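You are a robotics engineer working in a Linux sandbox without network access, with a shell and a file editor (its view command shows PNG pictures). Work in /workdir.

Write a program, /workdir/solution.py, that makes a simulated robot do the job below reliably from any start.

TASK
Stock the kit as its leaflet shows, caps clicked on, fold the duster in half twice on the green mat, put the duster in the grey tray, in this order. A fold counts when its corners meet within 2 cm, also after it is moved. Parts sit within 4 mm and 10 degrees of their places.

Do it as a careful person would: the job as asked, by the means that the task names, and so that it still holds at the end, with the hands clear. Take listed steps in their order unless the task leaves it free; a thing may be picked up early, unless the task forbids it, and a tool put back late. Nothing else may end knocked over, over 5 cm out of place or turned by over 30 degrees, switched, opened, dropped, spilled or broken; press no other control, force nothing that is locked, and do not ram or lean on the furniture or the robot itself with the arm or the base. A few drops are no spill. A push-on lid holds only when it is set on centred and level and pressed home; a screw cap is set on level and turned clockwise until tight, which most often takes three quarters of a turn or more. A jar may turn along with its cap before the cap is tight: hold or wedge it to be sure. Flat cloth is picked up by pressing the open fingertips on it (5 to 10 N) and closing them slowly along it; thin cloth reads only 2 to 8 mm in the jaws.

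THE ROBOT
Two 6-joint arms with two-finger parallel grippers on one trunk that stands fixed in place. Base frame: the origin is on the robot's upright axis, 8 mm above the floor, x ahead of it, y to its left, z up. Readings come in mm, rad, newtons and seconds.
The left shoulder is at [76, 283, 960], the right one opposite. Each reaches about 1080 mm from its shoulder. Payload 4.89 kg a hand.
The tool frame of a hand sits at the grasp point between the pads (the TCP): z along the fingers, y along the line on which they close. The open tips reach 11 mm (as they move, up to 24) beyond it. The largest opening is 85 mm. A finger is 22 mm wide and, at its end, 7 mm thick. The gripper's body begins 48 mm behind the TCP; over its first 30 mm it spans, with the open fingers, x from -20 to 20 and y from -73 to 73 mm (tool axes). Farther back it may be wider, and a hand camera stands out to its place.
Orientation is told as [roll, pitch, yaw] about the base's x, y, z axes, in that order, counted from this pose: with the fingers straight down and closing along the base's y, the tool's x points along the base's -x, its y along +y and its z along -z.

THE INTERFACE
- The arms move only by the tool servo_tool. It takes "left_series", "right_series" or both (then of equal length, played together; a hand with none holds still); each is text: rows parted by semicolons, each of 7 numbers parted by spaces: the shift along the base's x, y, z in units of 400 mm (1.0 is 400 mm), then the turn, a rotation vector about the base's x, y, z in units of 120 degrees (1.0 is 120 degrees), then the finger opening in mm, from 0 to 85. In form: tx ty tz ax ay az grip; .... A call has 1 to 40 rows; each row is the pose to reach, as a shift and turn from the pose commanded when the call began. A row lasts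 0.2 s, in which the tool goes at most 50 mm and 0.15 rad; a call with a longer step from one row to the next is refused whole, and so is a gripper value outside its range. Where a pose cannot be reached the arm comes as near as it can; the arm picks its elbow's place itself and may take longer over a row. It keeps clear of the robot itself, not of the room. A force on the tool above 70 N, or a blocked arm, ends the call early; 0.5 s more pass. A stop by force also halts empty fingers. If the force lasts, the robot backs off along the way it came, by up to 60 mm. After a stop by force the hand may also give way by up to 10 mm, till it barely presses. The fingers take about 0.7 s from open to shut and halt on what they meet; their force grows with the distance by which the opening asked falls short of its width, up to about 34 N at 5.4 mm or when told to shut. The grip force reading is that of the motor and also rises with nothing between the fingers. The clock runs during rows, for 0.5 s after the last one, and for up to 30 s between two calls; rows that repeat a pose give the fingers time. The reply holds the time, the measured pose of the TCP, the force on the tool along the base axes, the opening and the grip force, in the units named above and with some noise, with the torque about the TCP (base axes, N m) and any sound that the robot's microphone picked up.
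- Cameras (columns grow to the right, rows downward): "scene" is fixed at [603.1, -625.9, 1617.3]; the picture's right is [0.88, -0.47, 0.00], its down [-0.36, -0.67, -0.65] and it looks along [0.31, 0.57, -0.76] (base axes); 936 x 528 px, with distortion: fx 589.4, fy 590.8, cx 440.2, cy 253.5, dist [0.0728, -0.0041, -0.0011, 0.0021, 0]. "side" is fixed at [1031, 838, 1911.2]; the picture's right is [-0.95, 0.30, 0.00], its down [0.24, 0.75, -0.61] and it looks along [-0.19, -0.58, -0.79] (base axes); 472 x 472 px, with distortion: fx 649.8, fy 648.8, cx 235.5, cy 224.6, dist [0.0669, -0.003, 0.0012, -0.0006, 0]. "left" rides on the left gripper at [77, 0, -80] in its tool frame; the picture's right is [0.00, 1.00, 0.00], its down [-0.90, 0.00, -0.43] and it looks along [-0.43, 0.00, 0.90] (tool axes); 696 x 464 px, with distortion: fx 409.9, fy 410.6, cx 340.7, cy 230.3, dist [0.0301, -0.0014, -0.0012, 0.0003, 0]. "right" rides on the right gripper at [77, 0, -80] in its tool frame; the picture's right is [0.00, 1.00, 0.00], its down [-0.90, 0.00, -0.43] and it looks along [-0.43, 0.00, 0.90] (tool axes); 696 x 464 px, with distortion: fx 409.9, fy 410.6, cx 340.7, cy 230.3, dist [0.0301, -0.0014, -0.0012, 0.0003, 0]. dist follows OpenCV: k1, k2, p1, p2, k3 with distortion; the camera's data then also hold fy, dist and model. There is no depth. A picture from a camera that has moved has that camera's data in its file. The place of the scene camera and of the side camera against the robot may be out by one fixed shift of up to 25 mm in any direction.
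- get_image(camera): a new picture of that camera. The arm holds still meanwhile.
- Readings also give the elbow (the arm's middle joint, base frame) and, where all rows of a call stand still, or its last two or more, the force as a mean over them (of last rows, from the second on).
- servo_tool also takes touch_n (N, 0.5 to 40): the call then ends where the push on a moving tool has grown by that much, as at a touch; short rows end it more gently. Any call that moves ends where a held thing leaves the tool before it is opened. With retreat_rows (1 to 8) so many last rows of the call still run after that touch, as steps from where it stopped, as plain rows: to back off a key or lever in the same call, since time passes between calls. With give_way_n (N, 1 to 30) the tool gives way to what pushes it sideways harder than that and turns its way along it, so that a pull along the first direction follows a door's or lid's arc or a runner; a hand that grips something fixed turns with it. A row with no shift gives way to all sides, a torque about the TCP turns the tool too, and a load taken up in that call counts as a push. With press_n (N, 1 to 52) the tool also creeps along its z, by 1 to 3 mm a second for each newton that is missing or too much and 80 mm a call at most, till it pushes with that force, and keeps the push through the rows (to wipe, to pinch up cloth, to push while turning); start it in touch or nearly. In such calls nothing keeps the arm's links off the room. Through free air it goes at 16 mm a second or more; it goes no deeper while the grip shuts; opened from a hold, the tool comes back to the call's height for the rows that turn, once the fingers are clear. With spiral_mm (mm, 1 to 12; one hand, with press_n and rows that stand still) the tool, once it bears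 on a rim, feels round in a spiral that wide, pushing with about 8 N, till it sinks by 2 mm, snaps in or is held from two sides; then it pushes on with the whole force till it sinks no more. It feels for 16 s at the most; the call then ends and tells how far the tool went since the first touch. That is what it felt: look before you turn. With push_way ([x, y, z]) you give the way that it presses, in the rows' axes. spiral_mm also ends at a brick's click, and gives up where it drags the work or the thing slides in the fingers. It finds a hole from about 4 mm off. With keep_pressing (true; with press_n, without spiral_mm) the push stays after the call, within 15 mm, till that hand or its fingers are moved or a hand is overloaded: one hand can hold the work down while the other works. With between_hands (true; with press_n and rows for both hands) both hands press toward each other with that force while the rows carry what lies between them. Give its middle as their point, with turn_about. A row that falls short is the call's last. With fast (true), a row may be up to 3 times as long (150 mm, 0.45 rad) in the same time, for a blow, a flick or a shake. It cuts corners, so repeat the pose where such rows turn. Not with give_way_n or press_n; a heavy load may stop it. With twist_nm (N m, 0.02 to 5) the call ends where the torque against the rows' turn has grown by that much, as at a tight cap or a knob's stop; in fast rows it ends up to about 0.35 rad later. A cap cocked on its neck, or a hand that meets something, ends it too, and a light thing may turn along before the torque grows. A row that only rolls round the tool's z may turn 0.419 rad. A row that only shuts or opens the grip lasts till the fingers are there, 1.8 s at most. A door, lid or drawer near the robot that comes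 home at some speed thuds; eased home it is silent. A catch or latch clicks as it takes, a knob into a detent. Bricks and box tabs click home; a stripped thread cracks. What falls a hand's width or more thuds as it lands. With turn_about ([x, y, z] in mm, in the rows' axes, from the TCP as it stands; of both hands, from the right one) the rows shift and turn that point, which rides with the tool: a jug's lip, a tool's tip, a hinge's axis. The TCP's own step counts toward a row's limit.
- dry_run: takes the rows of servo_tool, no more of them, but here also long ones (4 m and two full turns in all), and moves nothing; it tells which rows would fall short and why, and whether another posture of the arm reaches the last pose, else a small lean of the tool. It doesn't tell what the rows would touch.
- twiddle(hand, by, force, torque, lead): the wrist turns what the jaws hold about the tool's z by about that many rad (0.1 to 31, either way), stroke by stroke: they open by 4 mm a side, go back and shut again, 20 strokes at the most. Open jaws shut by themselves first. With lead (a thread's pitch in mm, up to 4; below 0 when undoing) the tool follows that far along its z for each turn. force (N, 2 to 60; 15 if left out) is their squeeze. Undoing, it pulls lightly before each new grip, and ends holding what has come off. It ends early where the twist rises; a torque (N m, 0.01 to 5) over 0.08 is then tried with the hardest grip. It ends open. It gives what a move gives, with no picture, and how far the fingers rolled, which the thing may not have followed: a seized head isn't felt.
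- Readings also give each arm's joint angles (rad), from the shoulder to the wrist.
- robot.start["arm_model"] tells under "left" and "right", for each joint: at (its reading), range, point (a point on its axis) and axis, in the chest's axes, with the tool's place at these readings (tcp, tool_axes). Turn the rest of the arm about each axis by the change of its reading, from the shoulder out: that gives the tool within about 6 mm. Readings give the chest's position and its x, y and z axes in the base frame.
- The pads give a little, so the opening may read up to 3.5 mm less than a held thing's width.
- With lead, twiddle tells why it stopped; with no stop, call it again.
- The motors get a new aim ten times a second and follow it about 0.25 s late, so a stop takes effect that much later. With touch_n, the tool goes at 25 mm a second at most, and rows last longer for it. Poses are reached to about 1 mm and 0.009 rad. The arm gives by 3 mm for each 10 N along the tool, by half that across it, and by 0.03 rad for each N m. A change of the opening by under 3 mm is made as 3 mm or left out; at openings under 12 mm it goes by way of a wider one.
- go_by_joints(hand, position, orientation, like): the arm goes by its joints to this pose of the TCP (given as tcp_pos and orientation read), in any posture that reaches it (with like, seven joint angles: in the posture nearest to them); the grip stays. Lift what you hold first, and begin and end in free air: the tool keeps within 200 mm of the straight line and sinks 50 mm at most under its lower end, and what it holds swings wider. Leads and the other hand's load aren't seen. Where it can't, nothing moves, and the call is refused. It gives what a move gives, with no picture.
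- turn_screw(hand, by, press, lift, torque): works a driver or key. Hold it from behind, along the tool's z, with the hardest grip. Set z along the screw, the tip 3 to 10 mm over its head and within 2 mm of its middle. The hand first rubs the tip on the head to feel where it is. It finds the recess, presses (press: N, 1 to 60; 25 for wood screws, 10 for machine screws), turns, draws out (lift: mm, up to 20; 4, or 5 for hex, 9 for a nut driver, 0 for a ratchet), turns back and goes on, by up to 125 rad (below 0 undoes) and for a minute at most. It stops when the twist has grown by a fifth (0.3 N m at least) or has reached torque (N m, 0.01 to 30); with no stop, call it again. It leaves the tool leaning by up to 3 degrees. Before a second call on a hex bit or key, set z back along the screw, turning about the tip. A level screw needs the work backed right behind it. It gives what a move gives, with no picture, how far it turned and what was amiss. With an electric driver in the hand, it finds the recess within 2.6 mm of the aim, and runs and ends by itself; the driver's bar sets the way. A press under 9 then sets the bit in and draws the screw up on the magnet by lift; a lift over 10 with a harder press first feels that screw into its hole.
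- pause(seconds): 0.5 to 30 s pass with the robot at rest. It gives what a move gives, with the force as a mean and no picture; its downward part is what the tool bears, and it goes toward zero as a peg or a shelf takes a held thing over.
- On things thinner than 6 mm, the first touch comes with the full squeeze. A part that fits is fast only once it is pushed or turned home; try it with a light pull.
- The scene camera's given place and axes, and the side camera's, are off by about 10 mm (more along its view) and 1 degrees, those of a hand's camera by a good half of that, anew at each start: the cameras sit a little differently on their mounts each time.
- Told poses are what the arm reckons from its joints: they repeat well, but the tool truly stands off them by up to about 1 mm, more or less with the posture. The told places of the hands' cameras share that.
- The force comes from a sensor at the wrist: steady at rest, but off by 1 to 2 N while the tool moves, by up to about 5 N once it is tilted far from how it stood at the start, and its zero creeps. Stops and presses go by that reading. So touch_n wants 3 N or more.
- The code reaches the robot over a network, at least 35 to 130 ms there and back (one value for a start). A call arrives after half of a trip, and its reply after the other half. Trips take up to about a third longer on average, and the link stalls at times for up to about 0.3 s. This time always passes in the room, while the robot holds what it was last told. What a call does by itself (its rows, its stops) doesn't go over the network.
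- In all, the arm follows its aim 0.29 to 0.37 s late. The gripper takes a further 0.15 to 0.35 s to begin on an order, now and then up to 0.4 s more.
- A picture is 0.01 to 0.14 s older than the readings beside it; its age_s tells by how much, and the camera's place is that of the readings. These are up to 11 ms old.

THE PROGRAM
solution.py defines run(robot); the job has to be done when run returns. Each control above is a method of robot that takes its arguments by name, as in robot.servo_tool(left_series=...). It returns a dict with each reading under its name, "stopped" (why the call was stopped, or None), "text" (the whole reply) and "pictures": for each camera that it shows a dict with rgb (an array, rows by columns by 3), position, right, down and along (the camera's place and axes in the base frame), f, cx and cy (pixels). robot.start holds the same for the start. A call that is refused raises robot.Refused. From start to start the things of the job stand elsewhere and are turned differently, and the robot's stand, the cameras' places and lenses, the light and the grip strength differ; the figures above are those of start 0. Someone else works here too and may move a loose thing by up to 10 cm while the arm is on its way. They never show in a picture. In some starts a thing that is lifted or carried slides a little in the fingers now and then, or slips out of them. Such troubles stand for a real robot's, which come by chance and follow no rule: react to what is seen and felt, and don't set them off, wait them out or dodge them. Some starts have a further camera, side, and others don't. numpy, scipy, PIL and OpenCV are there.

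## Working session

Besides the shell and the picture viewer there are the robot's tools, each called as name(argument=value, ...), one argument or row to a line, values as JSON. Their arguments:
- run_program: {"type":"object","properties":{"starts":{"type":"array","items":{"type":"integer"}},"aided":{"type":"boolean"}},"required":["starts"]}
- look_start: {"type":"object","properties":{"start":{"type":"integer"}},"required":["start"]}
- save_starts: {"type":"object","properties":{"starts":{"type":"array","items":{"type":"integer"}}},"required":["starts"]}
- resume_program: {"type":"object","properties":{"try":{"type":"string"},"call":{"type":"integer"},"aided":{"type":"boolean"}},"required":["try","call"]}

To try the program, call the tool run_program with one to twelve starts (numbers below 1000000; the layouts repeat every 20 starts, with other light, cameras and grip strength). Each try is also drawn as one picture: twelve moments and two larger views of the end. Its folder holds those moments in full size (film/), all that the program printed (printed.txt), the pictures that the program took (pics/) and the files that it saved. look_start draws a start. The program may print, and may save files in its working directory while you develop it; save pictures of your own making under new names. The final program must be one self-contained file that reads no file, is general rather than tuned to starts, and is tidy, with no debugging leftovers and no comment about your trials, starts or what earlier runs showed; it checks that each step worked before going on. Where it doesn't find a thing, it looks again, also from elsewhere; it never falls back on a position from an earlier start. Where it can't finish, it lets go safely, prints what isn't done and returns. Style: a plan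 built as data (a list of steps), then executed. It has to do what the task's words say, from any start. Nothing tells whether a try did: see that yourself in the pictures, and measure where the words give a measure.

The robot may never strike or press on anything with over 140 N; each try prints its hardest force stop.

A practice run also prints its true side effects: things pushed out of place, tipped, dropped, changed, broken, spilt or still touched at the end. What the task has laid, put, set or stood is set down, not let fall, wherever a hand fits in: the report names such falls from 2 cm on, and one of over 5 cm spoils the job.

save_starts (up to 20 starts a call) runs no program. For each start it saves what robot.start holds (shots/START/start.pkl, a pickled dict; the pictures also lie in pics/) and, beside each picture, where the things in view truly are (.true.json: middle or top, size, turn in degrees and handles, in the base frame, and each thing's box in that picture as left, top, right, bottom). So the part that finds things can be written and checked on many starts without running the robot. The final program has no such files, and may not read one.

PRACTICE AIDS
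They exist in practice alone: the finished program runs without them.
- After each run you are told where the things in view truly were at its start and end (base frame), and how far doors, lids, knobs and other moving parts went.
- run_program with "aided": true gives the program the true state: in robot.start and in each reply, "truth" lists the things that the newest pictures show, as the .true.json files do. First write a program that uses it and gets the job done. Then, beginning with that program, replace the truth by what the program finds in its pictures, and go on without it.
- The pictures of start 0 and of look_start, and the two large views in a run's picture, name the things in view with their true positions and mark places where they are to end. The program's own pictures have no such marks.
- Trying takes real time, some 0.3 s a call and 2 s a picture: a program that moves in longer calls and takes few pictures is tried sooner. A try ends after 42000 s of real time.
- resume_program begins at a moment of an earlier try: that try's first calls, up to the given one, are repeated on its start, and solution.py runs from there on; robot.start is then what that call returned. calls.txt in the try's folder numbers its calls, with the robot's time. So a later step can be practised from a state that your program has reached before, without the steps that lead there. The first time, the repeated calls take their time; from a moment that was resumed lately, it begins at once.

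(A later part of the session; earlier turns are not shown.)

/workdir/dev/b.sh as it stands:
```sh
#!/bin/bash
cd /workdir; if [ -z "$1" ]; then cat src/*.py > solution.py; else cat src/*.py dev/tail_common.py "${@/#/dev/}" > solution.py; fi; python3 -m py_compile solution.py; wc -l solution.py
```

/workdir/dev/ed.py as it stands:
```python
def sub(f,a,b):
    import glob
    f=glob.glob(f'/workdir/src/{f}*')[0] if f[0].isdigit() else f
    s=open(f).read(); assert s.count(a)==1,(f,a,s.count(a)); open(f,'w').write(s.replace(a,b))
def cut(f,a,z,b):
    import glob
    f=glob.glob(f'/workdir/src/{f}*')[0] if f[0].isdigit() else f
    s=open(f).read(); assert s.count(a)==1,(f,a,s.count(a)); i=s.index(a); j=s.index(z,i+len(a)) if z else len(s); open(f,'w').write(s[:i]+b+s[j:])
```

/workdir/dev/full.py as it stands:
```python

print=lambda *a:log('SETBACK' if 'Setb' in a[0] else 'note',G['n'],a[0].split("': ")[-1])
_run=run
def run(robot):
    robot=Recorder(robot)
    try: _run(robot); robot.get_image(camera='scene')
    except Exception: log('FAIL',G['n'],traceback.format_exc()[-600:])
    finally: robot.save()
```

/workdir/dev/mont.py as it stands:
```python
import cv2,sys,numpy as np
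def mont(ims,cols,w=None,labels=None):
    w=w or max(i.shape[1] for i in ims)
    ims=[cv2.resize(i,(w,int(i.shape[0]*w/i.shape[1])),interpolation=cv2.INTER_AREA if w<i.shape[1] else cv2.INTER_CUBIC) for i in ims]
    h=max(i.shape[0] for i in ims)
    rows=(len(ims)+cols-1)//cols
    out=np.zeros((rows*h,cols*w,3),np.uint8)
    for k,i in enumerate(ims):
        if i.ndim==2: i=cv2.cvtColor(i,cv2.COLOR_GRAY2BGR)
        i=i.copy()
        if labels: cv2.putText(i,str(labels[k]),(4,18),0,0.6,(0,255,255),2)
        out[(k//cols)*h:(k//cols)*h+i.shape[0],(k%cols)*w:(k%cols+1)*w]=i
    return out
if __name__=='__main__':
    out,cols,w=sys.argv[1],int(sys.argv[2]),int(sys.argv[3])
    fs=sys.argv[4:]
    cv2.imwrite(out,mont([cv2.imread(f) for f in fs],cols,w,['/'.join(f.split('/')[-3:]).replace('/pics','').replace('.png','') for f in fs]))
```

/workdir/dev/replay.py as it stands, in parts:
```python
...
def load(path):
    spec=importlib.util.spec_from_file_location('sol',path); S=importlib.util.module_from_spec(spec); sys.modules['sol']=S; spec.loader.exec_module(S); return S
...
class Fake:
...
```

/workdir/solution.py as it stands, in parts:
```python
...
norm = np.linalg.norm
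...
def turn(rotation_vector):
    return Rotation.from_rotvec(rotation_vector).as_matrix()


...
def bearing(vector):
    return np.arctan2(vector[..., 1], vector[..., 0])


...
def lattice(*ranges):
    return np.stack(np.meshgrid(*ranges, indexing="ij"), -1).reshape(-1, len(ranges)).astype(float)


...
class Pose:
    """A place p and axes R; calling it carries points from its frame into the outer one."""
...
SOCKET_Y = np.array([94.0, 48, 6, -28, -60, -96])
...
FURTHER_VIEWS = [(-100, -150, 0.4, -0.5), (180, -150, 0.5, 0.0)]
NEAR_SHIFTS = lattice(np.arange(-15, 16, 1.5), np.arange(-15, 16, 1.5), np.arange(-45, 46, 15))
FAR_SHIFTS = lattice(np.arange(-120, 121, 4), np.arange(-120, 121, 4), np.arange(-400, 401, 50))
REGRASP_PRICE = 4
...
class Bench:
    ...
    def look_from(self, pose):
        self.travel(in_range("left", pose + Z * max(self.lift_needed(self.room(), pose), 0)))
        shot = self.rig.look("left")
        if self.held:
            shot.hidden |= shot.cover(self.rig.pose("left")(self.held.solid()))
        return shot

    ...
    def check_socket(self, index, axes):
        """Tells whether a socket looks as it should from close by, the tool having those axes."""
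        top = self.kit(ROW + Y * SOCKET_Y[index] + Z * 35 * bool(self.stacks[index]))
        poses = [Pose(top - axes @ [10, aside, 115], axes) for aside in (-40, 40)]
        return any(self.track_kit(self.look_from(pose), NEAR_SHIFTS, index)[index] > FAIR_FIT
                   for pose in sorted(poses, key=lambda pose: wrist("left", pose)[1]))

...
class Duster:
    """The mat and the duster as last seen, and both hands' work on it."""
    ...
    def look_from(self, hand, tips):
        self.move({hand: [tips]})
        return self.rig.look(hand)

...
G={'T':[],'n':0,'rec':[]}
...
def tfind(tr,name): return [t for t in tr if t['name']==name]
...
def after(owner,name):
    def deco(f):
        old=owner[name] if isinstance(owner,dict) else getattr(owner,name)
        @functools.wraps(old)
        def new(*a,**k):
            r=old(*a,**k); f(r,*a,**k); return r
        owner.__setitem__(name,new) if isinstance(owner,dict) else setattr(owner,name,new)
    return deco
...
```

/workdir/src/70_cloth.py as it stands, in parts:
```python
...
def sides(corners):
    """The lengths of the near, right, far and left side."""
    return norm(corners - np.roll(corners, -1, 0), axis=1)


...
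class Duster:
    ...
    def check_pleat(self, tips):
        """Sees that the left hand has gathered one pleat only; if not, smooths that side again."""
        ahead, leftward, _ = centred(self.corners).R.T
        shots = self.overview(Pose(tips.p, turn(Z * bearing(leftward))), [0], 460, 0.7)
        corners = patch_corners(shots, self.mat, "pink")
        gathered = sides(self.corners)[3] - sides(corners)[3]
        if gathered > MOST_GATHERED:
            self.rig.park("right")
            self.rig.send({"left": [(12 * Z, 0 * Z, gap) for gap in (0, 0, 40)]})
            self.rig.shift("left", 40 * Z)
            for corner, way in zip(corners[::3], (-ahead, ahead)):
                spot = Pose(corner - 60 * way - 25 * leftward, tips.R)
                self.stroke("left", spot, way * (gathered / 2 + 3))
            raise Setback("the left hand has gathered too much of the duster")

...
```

resume_program(
  try="056_start53",
  call=37,
  aided=true,
)

```text
start 53: the program ran to its end; ended at 318 s after 114 calls; force stops 0; side effects: none; picture: runs/074_start53/film.png
truly, at the start (base frame, mm): contact cleaner bottle middle [957.0, 414.0, 767.0], turned 115.0 degrees; screen cleaner bottle middle [807.0, 367.0, 767.0], turned -23.0 degrees; swab tube middle [1098.0, 319.0, 767.0], turned -154.0 degrees; soft brush middle [945.0, 252.0, 785.0], turned -97.0 degrees; brass brush middle [1004.0, 245.0, 785.0], turned -97.0 degrees; contact pen middle [1064.0, 237.0, 782.0], turned -97.0 degrees; bottle cap middle [914.0, 328.0, 736.0], turned 20.0 degrees; bottle cap middle [781.0, 437.0, 736.0], turned 105.0 degrees; bottle cap middle [789.0, 284.0, 736.0], turned -23.0 degrees; pen cap middle [1016.0, 309.0, 736.0], turned -173.0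 degrees; duster middle [845.0, -266.0, 729.0], its own corners [[677.0, -105.0, 729.0], [675.0, -432.0, 728.0], [1011.0, -421.0, 728.0], [1010.0, -119.0, 728.0]], 97% lying open; green mat top [846.0, -266.0, 727.0], turned -100.0 degrees; grey tray top [846.0, 100.0, 731.0], turned -100.0 degrees; small microphone middle [831.0, 525.0, 742.0], turned -103.0 degrees; spare battery pack middle [837.0, 645.0, 770.0], turned -100.0 degrees; spare battery pack middle [889.0, 636.0, 770.0], turned -100.0 degrees
truly, at the end (base frame, mm): contact cleaner bottle middle [957.0, 414.0, 767.0], turned 115.0 degrees; screen cleaner bottle middle [807.0, 367.0, 767.0], turned -23.0 degrees; swab tube middle [1098.0, 319.0, 767.0], turned -154.0 degrees; soft brush middle [945.0, 252.0, 785.0], turned -97.0 degrees; brass brush middle [1004.0, 245.0, 785.0], turned -97.0 degrees; contact pen middle [1064.0, 237.0, 782.0], turned -97.0 degrees; bottle cap middle [914.0, 328.0, 736.0], turned 20.0 degrees; bottle cap middle [781.0, 437.0, 736.0], turned 105.0 degrees; bottle cap middle [789.0, 284.0, 736.0], turned -23.0 degrees; pen cap middle [1016.0, 309.0, 736.0], turned -173.0 degrees; duster middle [794.0, -157.0, 731.0], its own corners [[705.0, -217.0, 728.0], [701.0, -228.0, 731.0], [700.0, -221.0, 730.0], [706.0, -219.0, 729.0]], 26% lying open; green mat top [846.0, -266.0, 727.0], turned -100.0 degrees; grey tray top [846.0, 100.0, 731.0], turned -100.0 degrees; cleaning kit middle [877.0, 94.0, 747.0], turned -100.0 degrees
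```

```bash
cd /workdir/dev; cut -c1-190 ../runs/07[34]*/log.txt
```

```text
note gath 43 true_len 286
SETBACK the left hand has gathered too much of the duster
insp 24 own [[-182,129,2],[-126,-198,1],[203,-128,1],[136,181,1]] f1 322 335 all 463 top 16 open 0.96 sides [329,332,313,319] err [[0,-2],[1,1],[-3,2],[-2,-1]]
note c3,0
note c4,1
 pinch 33 left 2.9 [-22. 151.   0.]
note gath 19 true_len 304
 pinch 42 right 2.9 [  40. -164.    0.]
insp 53 own [[-199,202,3],[-198,-137,2],[-192,-135,1],[-193,199,1]] f1 8 7 all 340 top 12 open 0.51 sides [339,167,335,167] err [[0,-1],[2,0],[1,-1],[-1,4]]
note p -1
note p 17.75
 pinch 67 left 1.9 [-201.   32.    0.]
 pinch 77 right 3.2 [-50.  34.   0.]
insp 89 own [[-143,19,1],[-151,11,6],[-148,14,4],[-143,15,2]] f1 4 5 all 12 top 18 open 0.27 sides [167,165,170,168] err [[1,0],[0,1],[-2,-1],[1,3]]
note N [0,0] =12= [[-7,-8],[-4,-5],[0,-4]]
note gath 49 true_len 282
SETBACK the left hand has gathered too much of the duster
insp 24 own [[-189,139,2],[-138,-186,1],[193,-123,1],[118,190,1]] f1 311 336 all 463 top 16 open 0.96 sides [327,332,317,309] err [[2,-2],[4,0],[-1,3],[-1,-2]]
insp 35 own [[-213,156,2],[-150,-175,1],[177,-115,1],[118,195,1]] f1 333 332 all 474 top 17 open 0.98 sides [333,328,310,329] err [[3,-3],[3,1],[-1,2],[-1,-3]]
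insp 46 own [[-223,160,2],[-157,-170,1],[169,-107,1],[107,205,1]] f1 332 332 all 474 top 14 open 0.98 sides [332,330,314,329] err [[2,-3],[1,2],[-1,2],[-2,-2]]
note c3,1
note c4,3
 pinch 55 left 2.7 [-56. 178.   0.]
note gath 25 true_len 306
 pinch 64 right 3.1 [   7. -135.    0.]
insp 75 own [[-196,203,4],[-199,-137,3],[-193,-137,1],[-189,195,1]] f1 11 6 all 340 top 11 open 0.52 sides [338,168,335,167] err [[3,0],[0,2],[0,-3],[1,2]]
note p -1
note p 19.0
 pinch 89 left 3.1 [-199.   34.    0.]
 pinch 99 right 3.7 [-49.  31.   0.]
insp 111 own [[-145,23,1],[-147,11,4],[-149,18,3],[-144,21,2]] f1 2 7 all 12 top 18 open 0.26 sides [167,161,173,167] err [[2,1],[2,1],[-3,-4],[0,3]]
note N [0,0] =12= [[-2,-12],[-4,-5],[1,-2]]
```

```bash
cd /workdir/dev; python3 - <<'E'
from ed import *
sub('70','gathered = sides(self.corners)[3] - sides(corners)[3]','gathered = self.size - sides(corners)[3]')
E
for d in ../runs/065_*; do echo -n "${d: -4}: "; grep "  track" $d/log.txt | sed -E 's/ *track [0-9]+ ([0-9]|None) \[[^]]*\] \[[^]]*\] (-?[0-9.]+).*/\1:\2/' | paste -sd' '; done; grep -E "track|SETBACK|take|survey" ../runs/065_start1022/log.txt | tail -16 | cut -c1-170
```

```text
1016: 0:-0.1 0:-0.1 1:-0.3 1:0.1 2:-0.0 2:0.2 0:-0.1 0:-0.2 0:-0.2 1:-0.0 1:-0.3 1:-0.1 2:-0.2 2:-0.1 2:-0.2 3:-0.4 3:-0.4 4:-0.5 4:-0.4 5:-0.0 5:-0.1 5:0.2 5:0.5 5:0.4 None:-0.2
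1020: 0:0.3 0:-0.3 1:-0.3 1:0.5 2:0.5 2:0.6 0:-0.7 0:-0.8 0:-0.2 1:0.6 1:-0.1 1:0.3 2:0.1 2:-0.0 2:0.1 3:-0.4 3:0.1 4:0.2 4:-0.0 5:0.6 5:-0.7 5:0.2 5:0.5 5:1.1 None:0.1
1021: 0:0.5 0:0.6 1:0.4 1:0.6 2:0.8 2:0.7 0:-0.4 0:-0.3 0:0.3 1:0.3 1:0.3 1:0.4 2:0.4 2:0.1 2:0.2 3:0.3 3:0.3 4:-0.1 4:-0.4 5:-1.6 5:-0.8 5:0.3 5:-0.0 5:0.5 None:0.4
1022: 0:0.4 0:0.4 1:0.1 1:0.4 2:0.6 2:0.4 0:0.2 0:0.1 0:0.2 1:0.3 1:-0.1 1:0.3 2:0.0 2:0.1 2:0.3 3:0.1 3:0.2 4:0.2 4:-0.1 5:-1.4 5:-2.1 None:0.1 5:0.0 5:0.6 5:0.6 None:0.1
1023: 0:-6.1 0:-0.0 1:0.0 1:0.4 2:0.7 2:0.8 0:0.3 0:0.2 0:0.4 1:0.0 1:-0.0 2:0.5 2:0.1 3:0.2 3:0.5 4:0.4 4:0.5 5:-0.1 5:0.5 5:0.8 5:1.6 5:1.7 None:-0.2
1030: 0:-0.2 0:-0.3 1:-0.6 1:-0.1 2:0.1 2:-0.2 0:-0.5 0:-0.7 0:-0.2 1:-0.1 1:-0.6 1:-0.2 2:-0.3 2:-0.7 2:-0.2 3:-0.4 3:-0.4 4:0.5 4:0.2 5:0.4 5:0.4 5:0.8 5:2.4 5:-0.4 None:-0.3
1033: 0:-0.2 0:-0.4 1:-0.5 1:0.1 2:0.2 2:0.2 0:-0.3 0:-0.3 0:-0.1 1:0.3 1:-0.3 1:-0.1 2:-0.1 2:-0.9 2:-0.7 3:-0.2 3:-0.2 4:-0.4 4:-1.1 5:-2.1 5:-2.1 5:0.0 5:0.7 5:0.5 None:-0.2
1035: 0:0.2 0:-0.1 1:-0.3 1:0.3 2:0.3 2:0.4 0:-0.2 0:-0.1 0:0.0 1:0.1 1:-0.1 1:0.0 2:-0.2 2:0.0 2:0.1 3:0.1 3:-0.0 4:0.2 4:0.0 5:0.5 5:0.2 5:0.2 5:0.4 5:0.4 None:-0.1
1039: 0:-0.2 0:-1.0 1:-0.7 1:-0.5 2:-0.6 2:0.0 0:-0.9 0:-1.2 0:-0.4 1:-0.5 1:-0.8 1:-0.5 2:-0.0 2:-1.0 2:-0.5 3:-0.8 3:-0.4 4:-1.0 4:-0.9 5:-1.0 5:-2.4 5:-0.1 5:1.8 5:0.6 None:-0.3
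1046: 0:0.1 0:-0.3 1:-0.7 1:-0.1 2:-0.1 2:-0.2 0:-0.3 0:-0.2 0:-0.1 1:-0.5 1:-0.5 1:-0.3 2:-0.6 2:-0.6 2:-0.1 3:-0.6 3:-0.5 4:-0.4 4:-0.0 5:-1.8 5:-2.5 5:-0.1 5:-0.4 5:0.1 None:-0.4
1048: 0:0.4 0:-0.1 1:-0.7 1:0.3 2:0.4 2:0.5 0:-0.2 0:-0.5 0:-0.2 1:0.0 1:-0.0 1:-0.0 2:0.4 2:0.1 2:0.1 3:-0.1 3:-0.0 4:-0.0 4:0.2 5:0.4 5:-0.8 5:0.3 5:0.6 5:0.1 None:-0.0
1056: 0:-0.2 0:-0.3 1:-0.6 1:-0.3 2:-0.2 2:0.0 0:-0.2 0:-0.3 0:-0.2 1:-0.3 1:-0.8 1:-0.4 2:0.0 2:-0.4 2:-0.3 3:-0.7 3:-0.4 4:-0.3 4:-0.5 5:0.6 5:-0.4 5:-0.1 5:0.9 5:0.6 None:-0.1
  track 225 3 [0.   0.56 1.   0.63 1.   1.  ] [-0.65  0.44 -0.67] 0.2 [-0.9  1.5 -0.7] tilt 0/0 
 take 234 yellow brush price 1.6 lean 0.09 0.09 [-1.1 -0.3 -0.8] tilt 0/0 14.0 29.0
  track 237 4 [0.   0.   0.57 0.58 0.95 0.99] [-0.59 -0.16 -0.67] 0.2  held [-0.5  0.9 -0.8] tilt 1/0
  track 245 4 [0.   0.   0.96 0.54 0.48 0.82] [-0.62  1.07 -0.67] -0.1 [-0.2  1.6 -0.7] tilt 0/0 
 take 254 pen price 0.9 lean 0.09 0.09 [-0.8  0.6 -0.8] tilt 1/0 17.9 29.5
  track 257 5 [0.   0.   0.   0.75 0.28 1.  ] [ 2.36  4.02 -0.67] -1.4  held [ 0.3  1.2 -0.3] tilt 1/1
  track 268 5 [0.   0.   0.   0.88 0.34 0.71] [ 3.45  5.97 -0.67] -2.1 [-0.6  1.6 -0.7] tilt 0/0 
SETBACK 271 there is no way to grasp the pen cap
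  track 275 None [0.99 1.   0.95 0.63 0.63 0.63] [-0.76  0.67 -0.67] 0.1  
survey 293 1 
 take 302 pen cap price 16.2 lean 0.05 0.0 [ 0.8  0.1 -0.9] tilt 90/88 yaw 97.0/-172 17.6 29.5
 take 316 pen cap price 7.8 lean 0.74 0.79 [-1.1  0.3 -0.7] tilt 89/86 yaw 86.0/179 17.2 24.5
  track 319 5 [0.   0.   0.29 0.75 0.81 0.78] [-0.14 -0.32 -0.67] 0.0 [-0.1  0.5 -0.7] tilt 0/0 held [-0.3  1.   0.8] tilt 4/0
  track 331 5 [0.   0.   0.8  0.62 0.66 0.82] [-0.6  -0.89 -0.66] 0.6 [ 0.4  1.4 -1.2] tilt 0/1 
  track 338 5 [0.38 0.11 0.24 0.46 0.43 0.89] [-1.2  -2.36 -0.66] 0.6 [-0.1 -1.1 -0.2] tilt 0/1 
  track 414 None [1.   1.   0.96 0.66 0.62 0.33] [-0.6   0.61 -0.65] 0.1  
```

```bash
cd /workdir/dev; sed -n 1,9p ../runs/065_start1023/log.txt | cut -c1-190; cat replay.py | sed -n 1,70p
```

```text
cal right [636.85  21.82 731.81] [-1.32 -2.08  2.17 -1.13 -0.75 -6.41] [0.86 0.9  0.98] [ 0.85 -0.18 -1.19] 0.5
cal left [636.63  21.64 732.83] [-0.68  5.17  5.12 -3.97 -0.81 -2.59] [1.06 1.11 1.18] [ 0.63 -0.36 -0.17] 0.5
survey 42 10 
 take 48 white bottle price 0.4 lean 0.0 0.0 [ 0.4 -0.1 -0.6] tilt 0/0 30.7 34.5
  track 51 0 [1.  0.1 0.  0.  0.  0. ] [-5.33 19.14 -0.17] -6.1  held [ 0.  -0.8 -0.4] tilt 1/0
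  lower 57 0.0 [ 0.5 -0.6 -0.2] tilt 0/0
  track 62 0 [0.97 1.   1.   0.6  0.   0.  ] [ 0.63  0.94 -0.17] -0.0 [ 0.9 -0.3 -0.2] tilt 0/0 
 take 68 teal bottle price 0.6 lean 0.0 0.0 [ 0.6 -0.  -0.5] tilt 0/0 30.7 27.9
  track 71 1 [0.81 0.99 1.   0.   0.   0.  ] [ 0.08  0.83 -0.17] 0.0  held [ 0.6 -0.6 -0.7] tilt 1/1
"""replay.py RUN [calls to dump fits at...]: replays a recorded run through solution.py (or the run's own with OWN=1)."""
import sys,os,pickle,glob,cv2,numpy as np,importlib.util
sys.path.insert(0,'/workdir/dev')
from mont import mont
def load(path):
    spec=importlib.util.spec_from_file_location('sol',path); S=importlib.util.module_from_spec(spec); sys.modules['sol']=S; spec.loader.exec_module(S); return S
class End(BaseException): pass
class Fake:
    class Refused(Exception): pass
    def __init__(s,d,last=10**9):
        s.d=d; s.rec=pickle.load(open(d+'/rec.pkl','rb')); s.n=0; s.ids=dict(zip([n for n,r in enumerate(s.rec) if r[2]['pictures']],sorted({int(os.path.basename(f).split('_')[0]) for f in glob.glob(d+'/pics/*.png')}))); s.start=s.get(0); s.last=last
    def get(s,n):
        r=dict(s.rec[n][2]); r['pictures']={c:{**p,'rgb':cv2.imread(f'{s.d}/pics/{s.ids[n]:03d}_{c}.png')[...,::-1].copy()} for c,p in r['pictures'].items()}; return r
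    def __getattr__(s,name):
        def call(**kw):
            s.n+=1
            if s.n>=len(s.rec) or s.n>s.last or s.rec[s.n][0]!=name: raise End(s.n)
            return s.get(s.n)
        return call
def overlay(S,model,images,n0,n1,scale=3):
    out={}
    for (rgb,mask),a,b in zip(images,model(n0),model(n1)):
        if id(rgb) not in out: out[id(rgb)]=[cv2.resize((np.clip(rgb,0,1)**.7*255).astype(np.uint8)[...,::-1],None,fx=scale,fy=scale,interpolation=cv2.INTER_CUBIC),[]]
        im,pts=out[id(rgb)]
        m=cv2.resize(np.nan_to_num(mask),None,fx=scale,fy=scale)>.5; near=np.zeros(m.shape,np.uint8); h=cv2.convexHull((b*scale+1).astype(np.int32)); cv2.fillConvexPoly(near,h,1); cv2.polylines(near,[h],True,1,30)
        im[(cv2.morphologyEx(m.astype(np.uint8),cv2.MORPH_GRADIENT,np.ones((2,2)))>0)&(near>0)]=(255,255,0)
        cv2.polylines(im,[h],True,(0,255,0),1)
        for p in S.match_outline(rgb,mask,b,2)[2]: cv2.circle(im,tuple((p*scale+1).round().astype(int)),2,(0,0,255),-1)
        pts.append(b*scale)
    res=[]
    for im,pts in out.values():
        p=np.clip(np.vstack(pts),0,im.shape[1::-1]); c=(p.min(0)+p.max(0))/2; r=max(np.ptp(p,axis=0).max()/2+40,120)
        res.append(cv2.getRectSubPix(im,(int(2*r),int(2*r)),tuple(map(float,c))))
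    return res
def rundir(a): return glob.glob(f'/workdir/runs/{a.split(":")[0].zfill(3)}_start{a.split(":")[1]}')[0]
if __name__=='__main__':
    ims=[]
    for job in sys.argv[1:]:
        d=rundir(job); at=[int(x) for x in job.split(':')[2].split(',')] if job.count(':')>1 else []
        ids=sorted(Fake(d).ids); at=[max(i for i in ids if i<=a) for a in at]
        S=load(d+'/solution.py' if os.environ.get('OWN') else '/workdir/solution.py'); S.G['replay']=True
        if not os.environ.get('V'): 
            S.log=lambda *a: print(*a) if (not at or S.G['n'] in at) else None
        old=S.fit_outlines
        def new(model,images,spread,*a,old=old,S=S,at=at,**k):
            r=old(model,images,spread,*a,**k)
            if S.G['n'] in at: ims.extend(overlay(S,model,images,np.zeros(len(spread)),r[0])); print(S.G['n'],r)
            return r
        S.fit_outlines=new
        try: S.run(Fake(d,max(at) if at else 10**9))
        except End as e: print('end',e)
    if ims: cv2.imwrite('/tmp/m.png',mont(ims,min(len(ims),3),600))
```

```bash
cd /workdir/dev; ./b.sh c_common.py full.py; cp ../solution.py /tmp/a.py; python3 - <<'E'
from ed import *
sub('60','''NEAR_SHIFTS = lattice(np.arange(-15, 16, 1.5), np.arange(-15, 16, 1.5), np.arange(-45, 46, 15))
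''','''# How the kit may have moved since the last look: along its x and y, and turned (mrad).
CLOSE_SHIFTS = lattice(np.arange(-15, 16, 1.5), np.arange(-15, 16, 1.5), [-3, 3])
NEAR_SHIFTS = lattice(np.arange(-15, 16, 1.5), np.arange(-15, 16, 1.5), np.arange(-45, 46, 15))
''')
sub('60','self.look_from(pose), NEAR_SHIFTS, index)','self.look_from(pose), CLOSE_SHIFTS, index)')
E
./b.sh c_common.py full.py; cp ../solution.py /tmp/b.py
cat > ev5.py <<'E'
import sys; from replay import *
from multiprocessing import Pool
def one(a):
    path,d=a; S=load(path); S.G['replay']=True; S.log=lambda *a:None; out=[]
    def h(r,b,shot,sh,i=None):
        L=S.tfind(S.G['T'],'grey tray')
        if i is None or not L: return
        yaw=np.radians(L[0]['yaw']+90); T=S.Pose(np.array(L[0]['top']),S.turn(S.Z*yaw)); p=[150,S.SOCKET_Y[i],0]
        out.append([S.G['n'],*b.kit(p)[:2],np.degrees(S.bearing(b.kit.R[:,0])-yaw),r[i]])
    S.after(S.Bench,'track_kit')(h)
    S.Duster.find=lambda s:(_ for _ in ()).throw(End())
    try: S.run(Fake(d))
    except End: pass
    return np.array(out)
if __name__=='__main__':
    D=sorted(glob.glob('/workdir/runs/065_*'))
    with Pool(min(6,os.cpu_count())) as P: R=P.map(one,[(p,d) for d in D for p in ('/tmp/a.py','/tmp/b.py')])
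    for d,a,b in zip(D,R[::2],R[1::2]):
        n=min(len(a),len(b)); dd=np.linalg.norm(a[:n,1:3]-b[:n,1:3],axis=1)
        print(d[-4:],len(a),len(b),'seat diff max %.2f'%dd.max(),'yaw %.1f %.1f'%(abs(a[:,3]).max(),abs(b[:,3]).max()),'minfit %.2f %.2f'%(a[:,4].min(),b[:,4].min()),'meanfit %.2f %.2f'%(a[:n,4].mean(),b[:n,4].mean()))
E
time OMP_NUM_THREADS=1 timeout 560 python3 ev5.py
```

```text
1788 solution.py
1790 solution.py
1016 24 11 seat diff max 0.20 yaw 0.5 0.3 minfit 0.46 0.72 meanfit 0.87 0.89
1020 24 7 seat diff max 0.14 yaw 1.1 0.6 minfit 0.61 0.80 meanfit 0.93 0.93
1021 24 7 seat diff max 0.63 yaw 1.6 0.8 minfit 0.64 0.72 meanfit 0.86 0.87
1022 24 7 seat diff max 0.73 yaw 2.1 0.6 minfit 0.48 0.74 meanfit 0.90 0.87
1023 22 8 seat diff max 0.23 yaw 6.1 0.7 minfit 0.49 0.74 meanfit 0.93 0.92
1030 24 7 seat diff max 0.06 yaw 2.4 0.5 minfit 0.54 0.81 meanfit 0.91 0.91
1033 24 11 seat diff max 0.08 yaw 2.1 0.4 minfit 0.60 0.69 meanfit 0.90 0.91
1035 24 11 seat diff max 0.02 yaw 0.5 0.3 minfit 0.60 0.77 meanfit 0.93 0.93
1039 24 7 seat diff max 0.23 yaw 2.4 0.8 minfit 0.42 0.55 meanfit 0.85 0.85
1046 24 23 seat diff max 0.78 yaw 2.5 0.6 minfit 0.57 0.44 meanfit 0.87 0.85
1048 24 14 seat diff max 0.04 yaw 0.8 0.4 minfit 0.59 0.71 meanfit 0.89 0.88
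1056 24 11 seat diff max 0.06 yaw 0.9 0.7 minfit 0.42 0.79 meanfit 0.92 0.92
real	4m18.538s
user	8m16.343s
sys	0m4.269s
```

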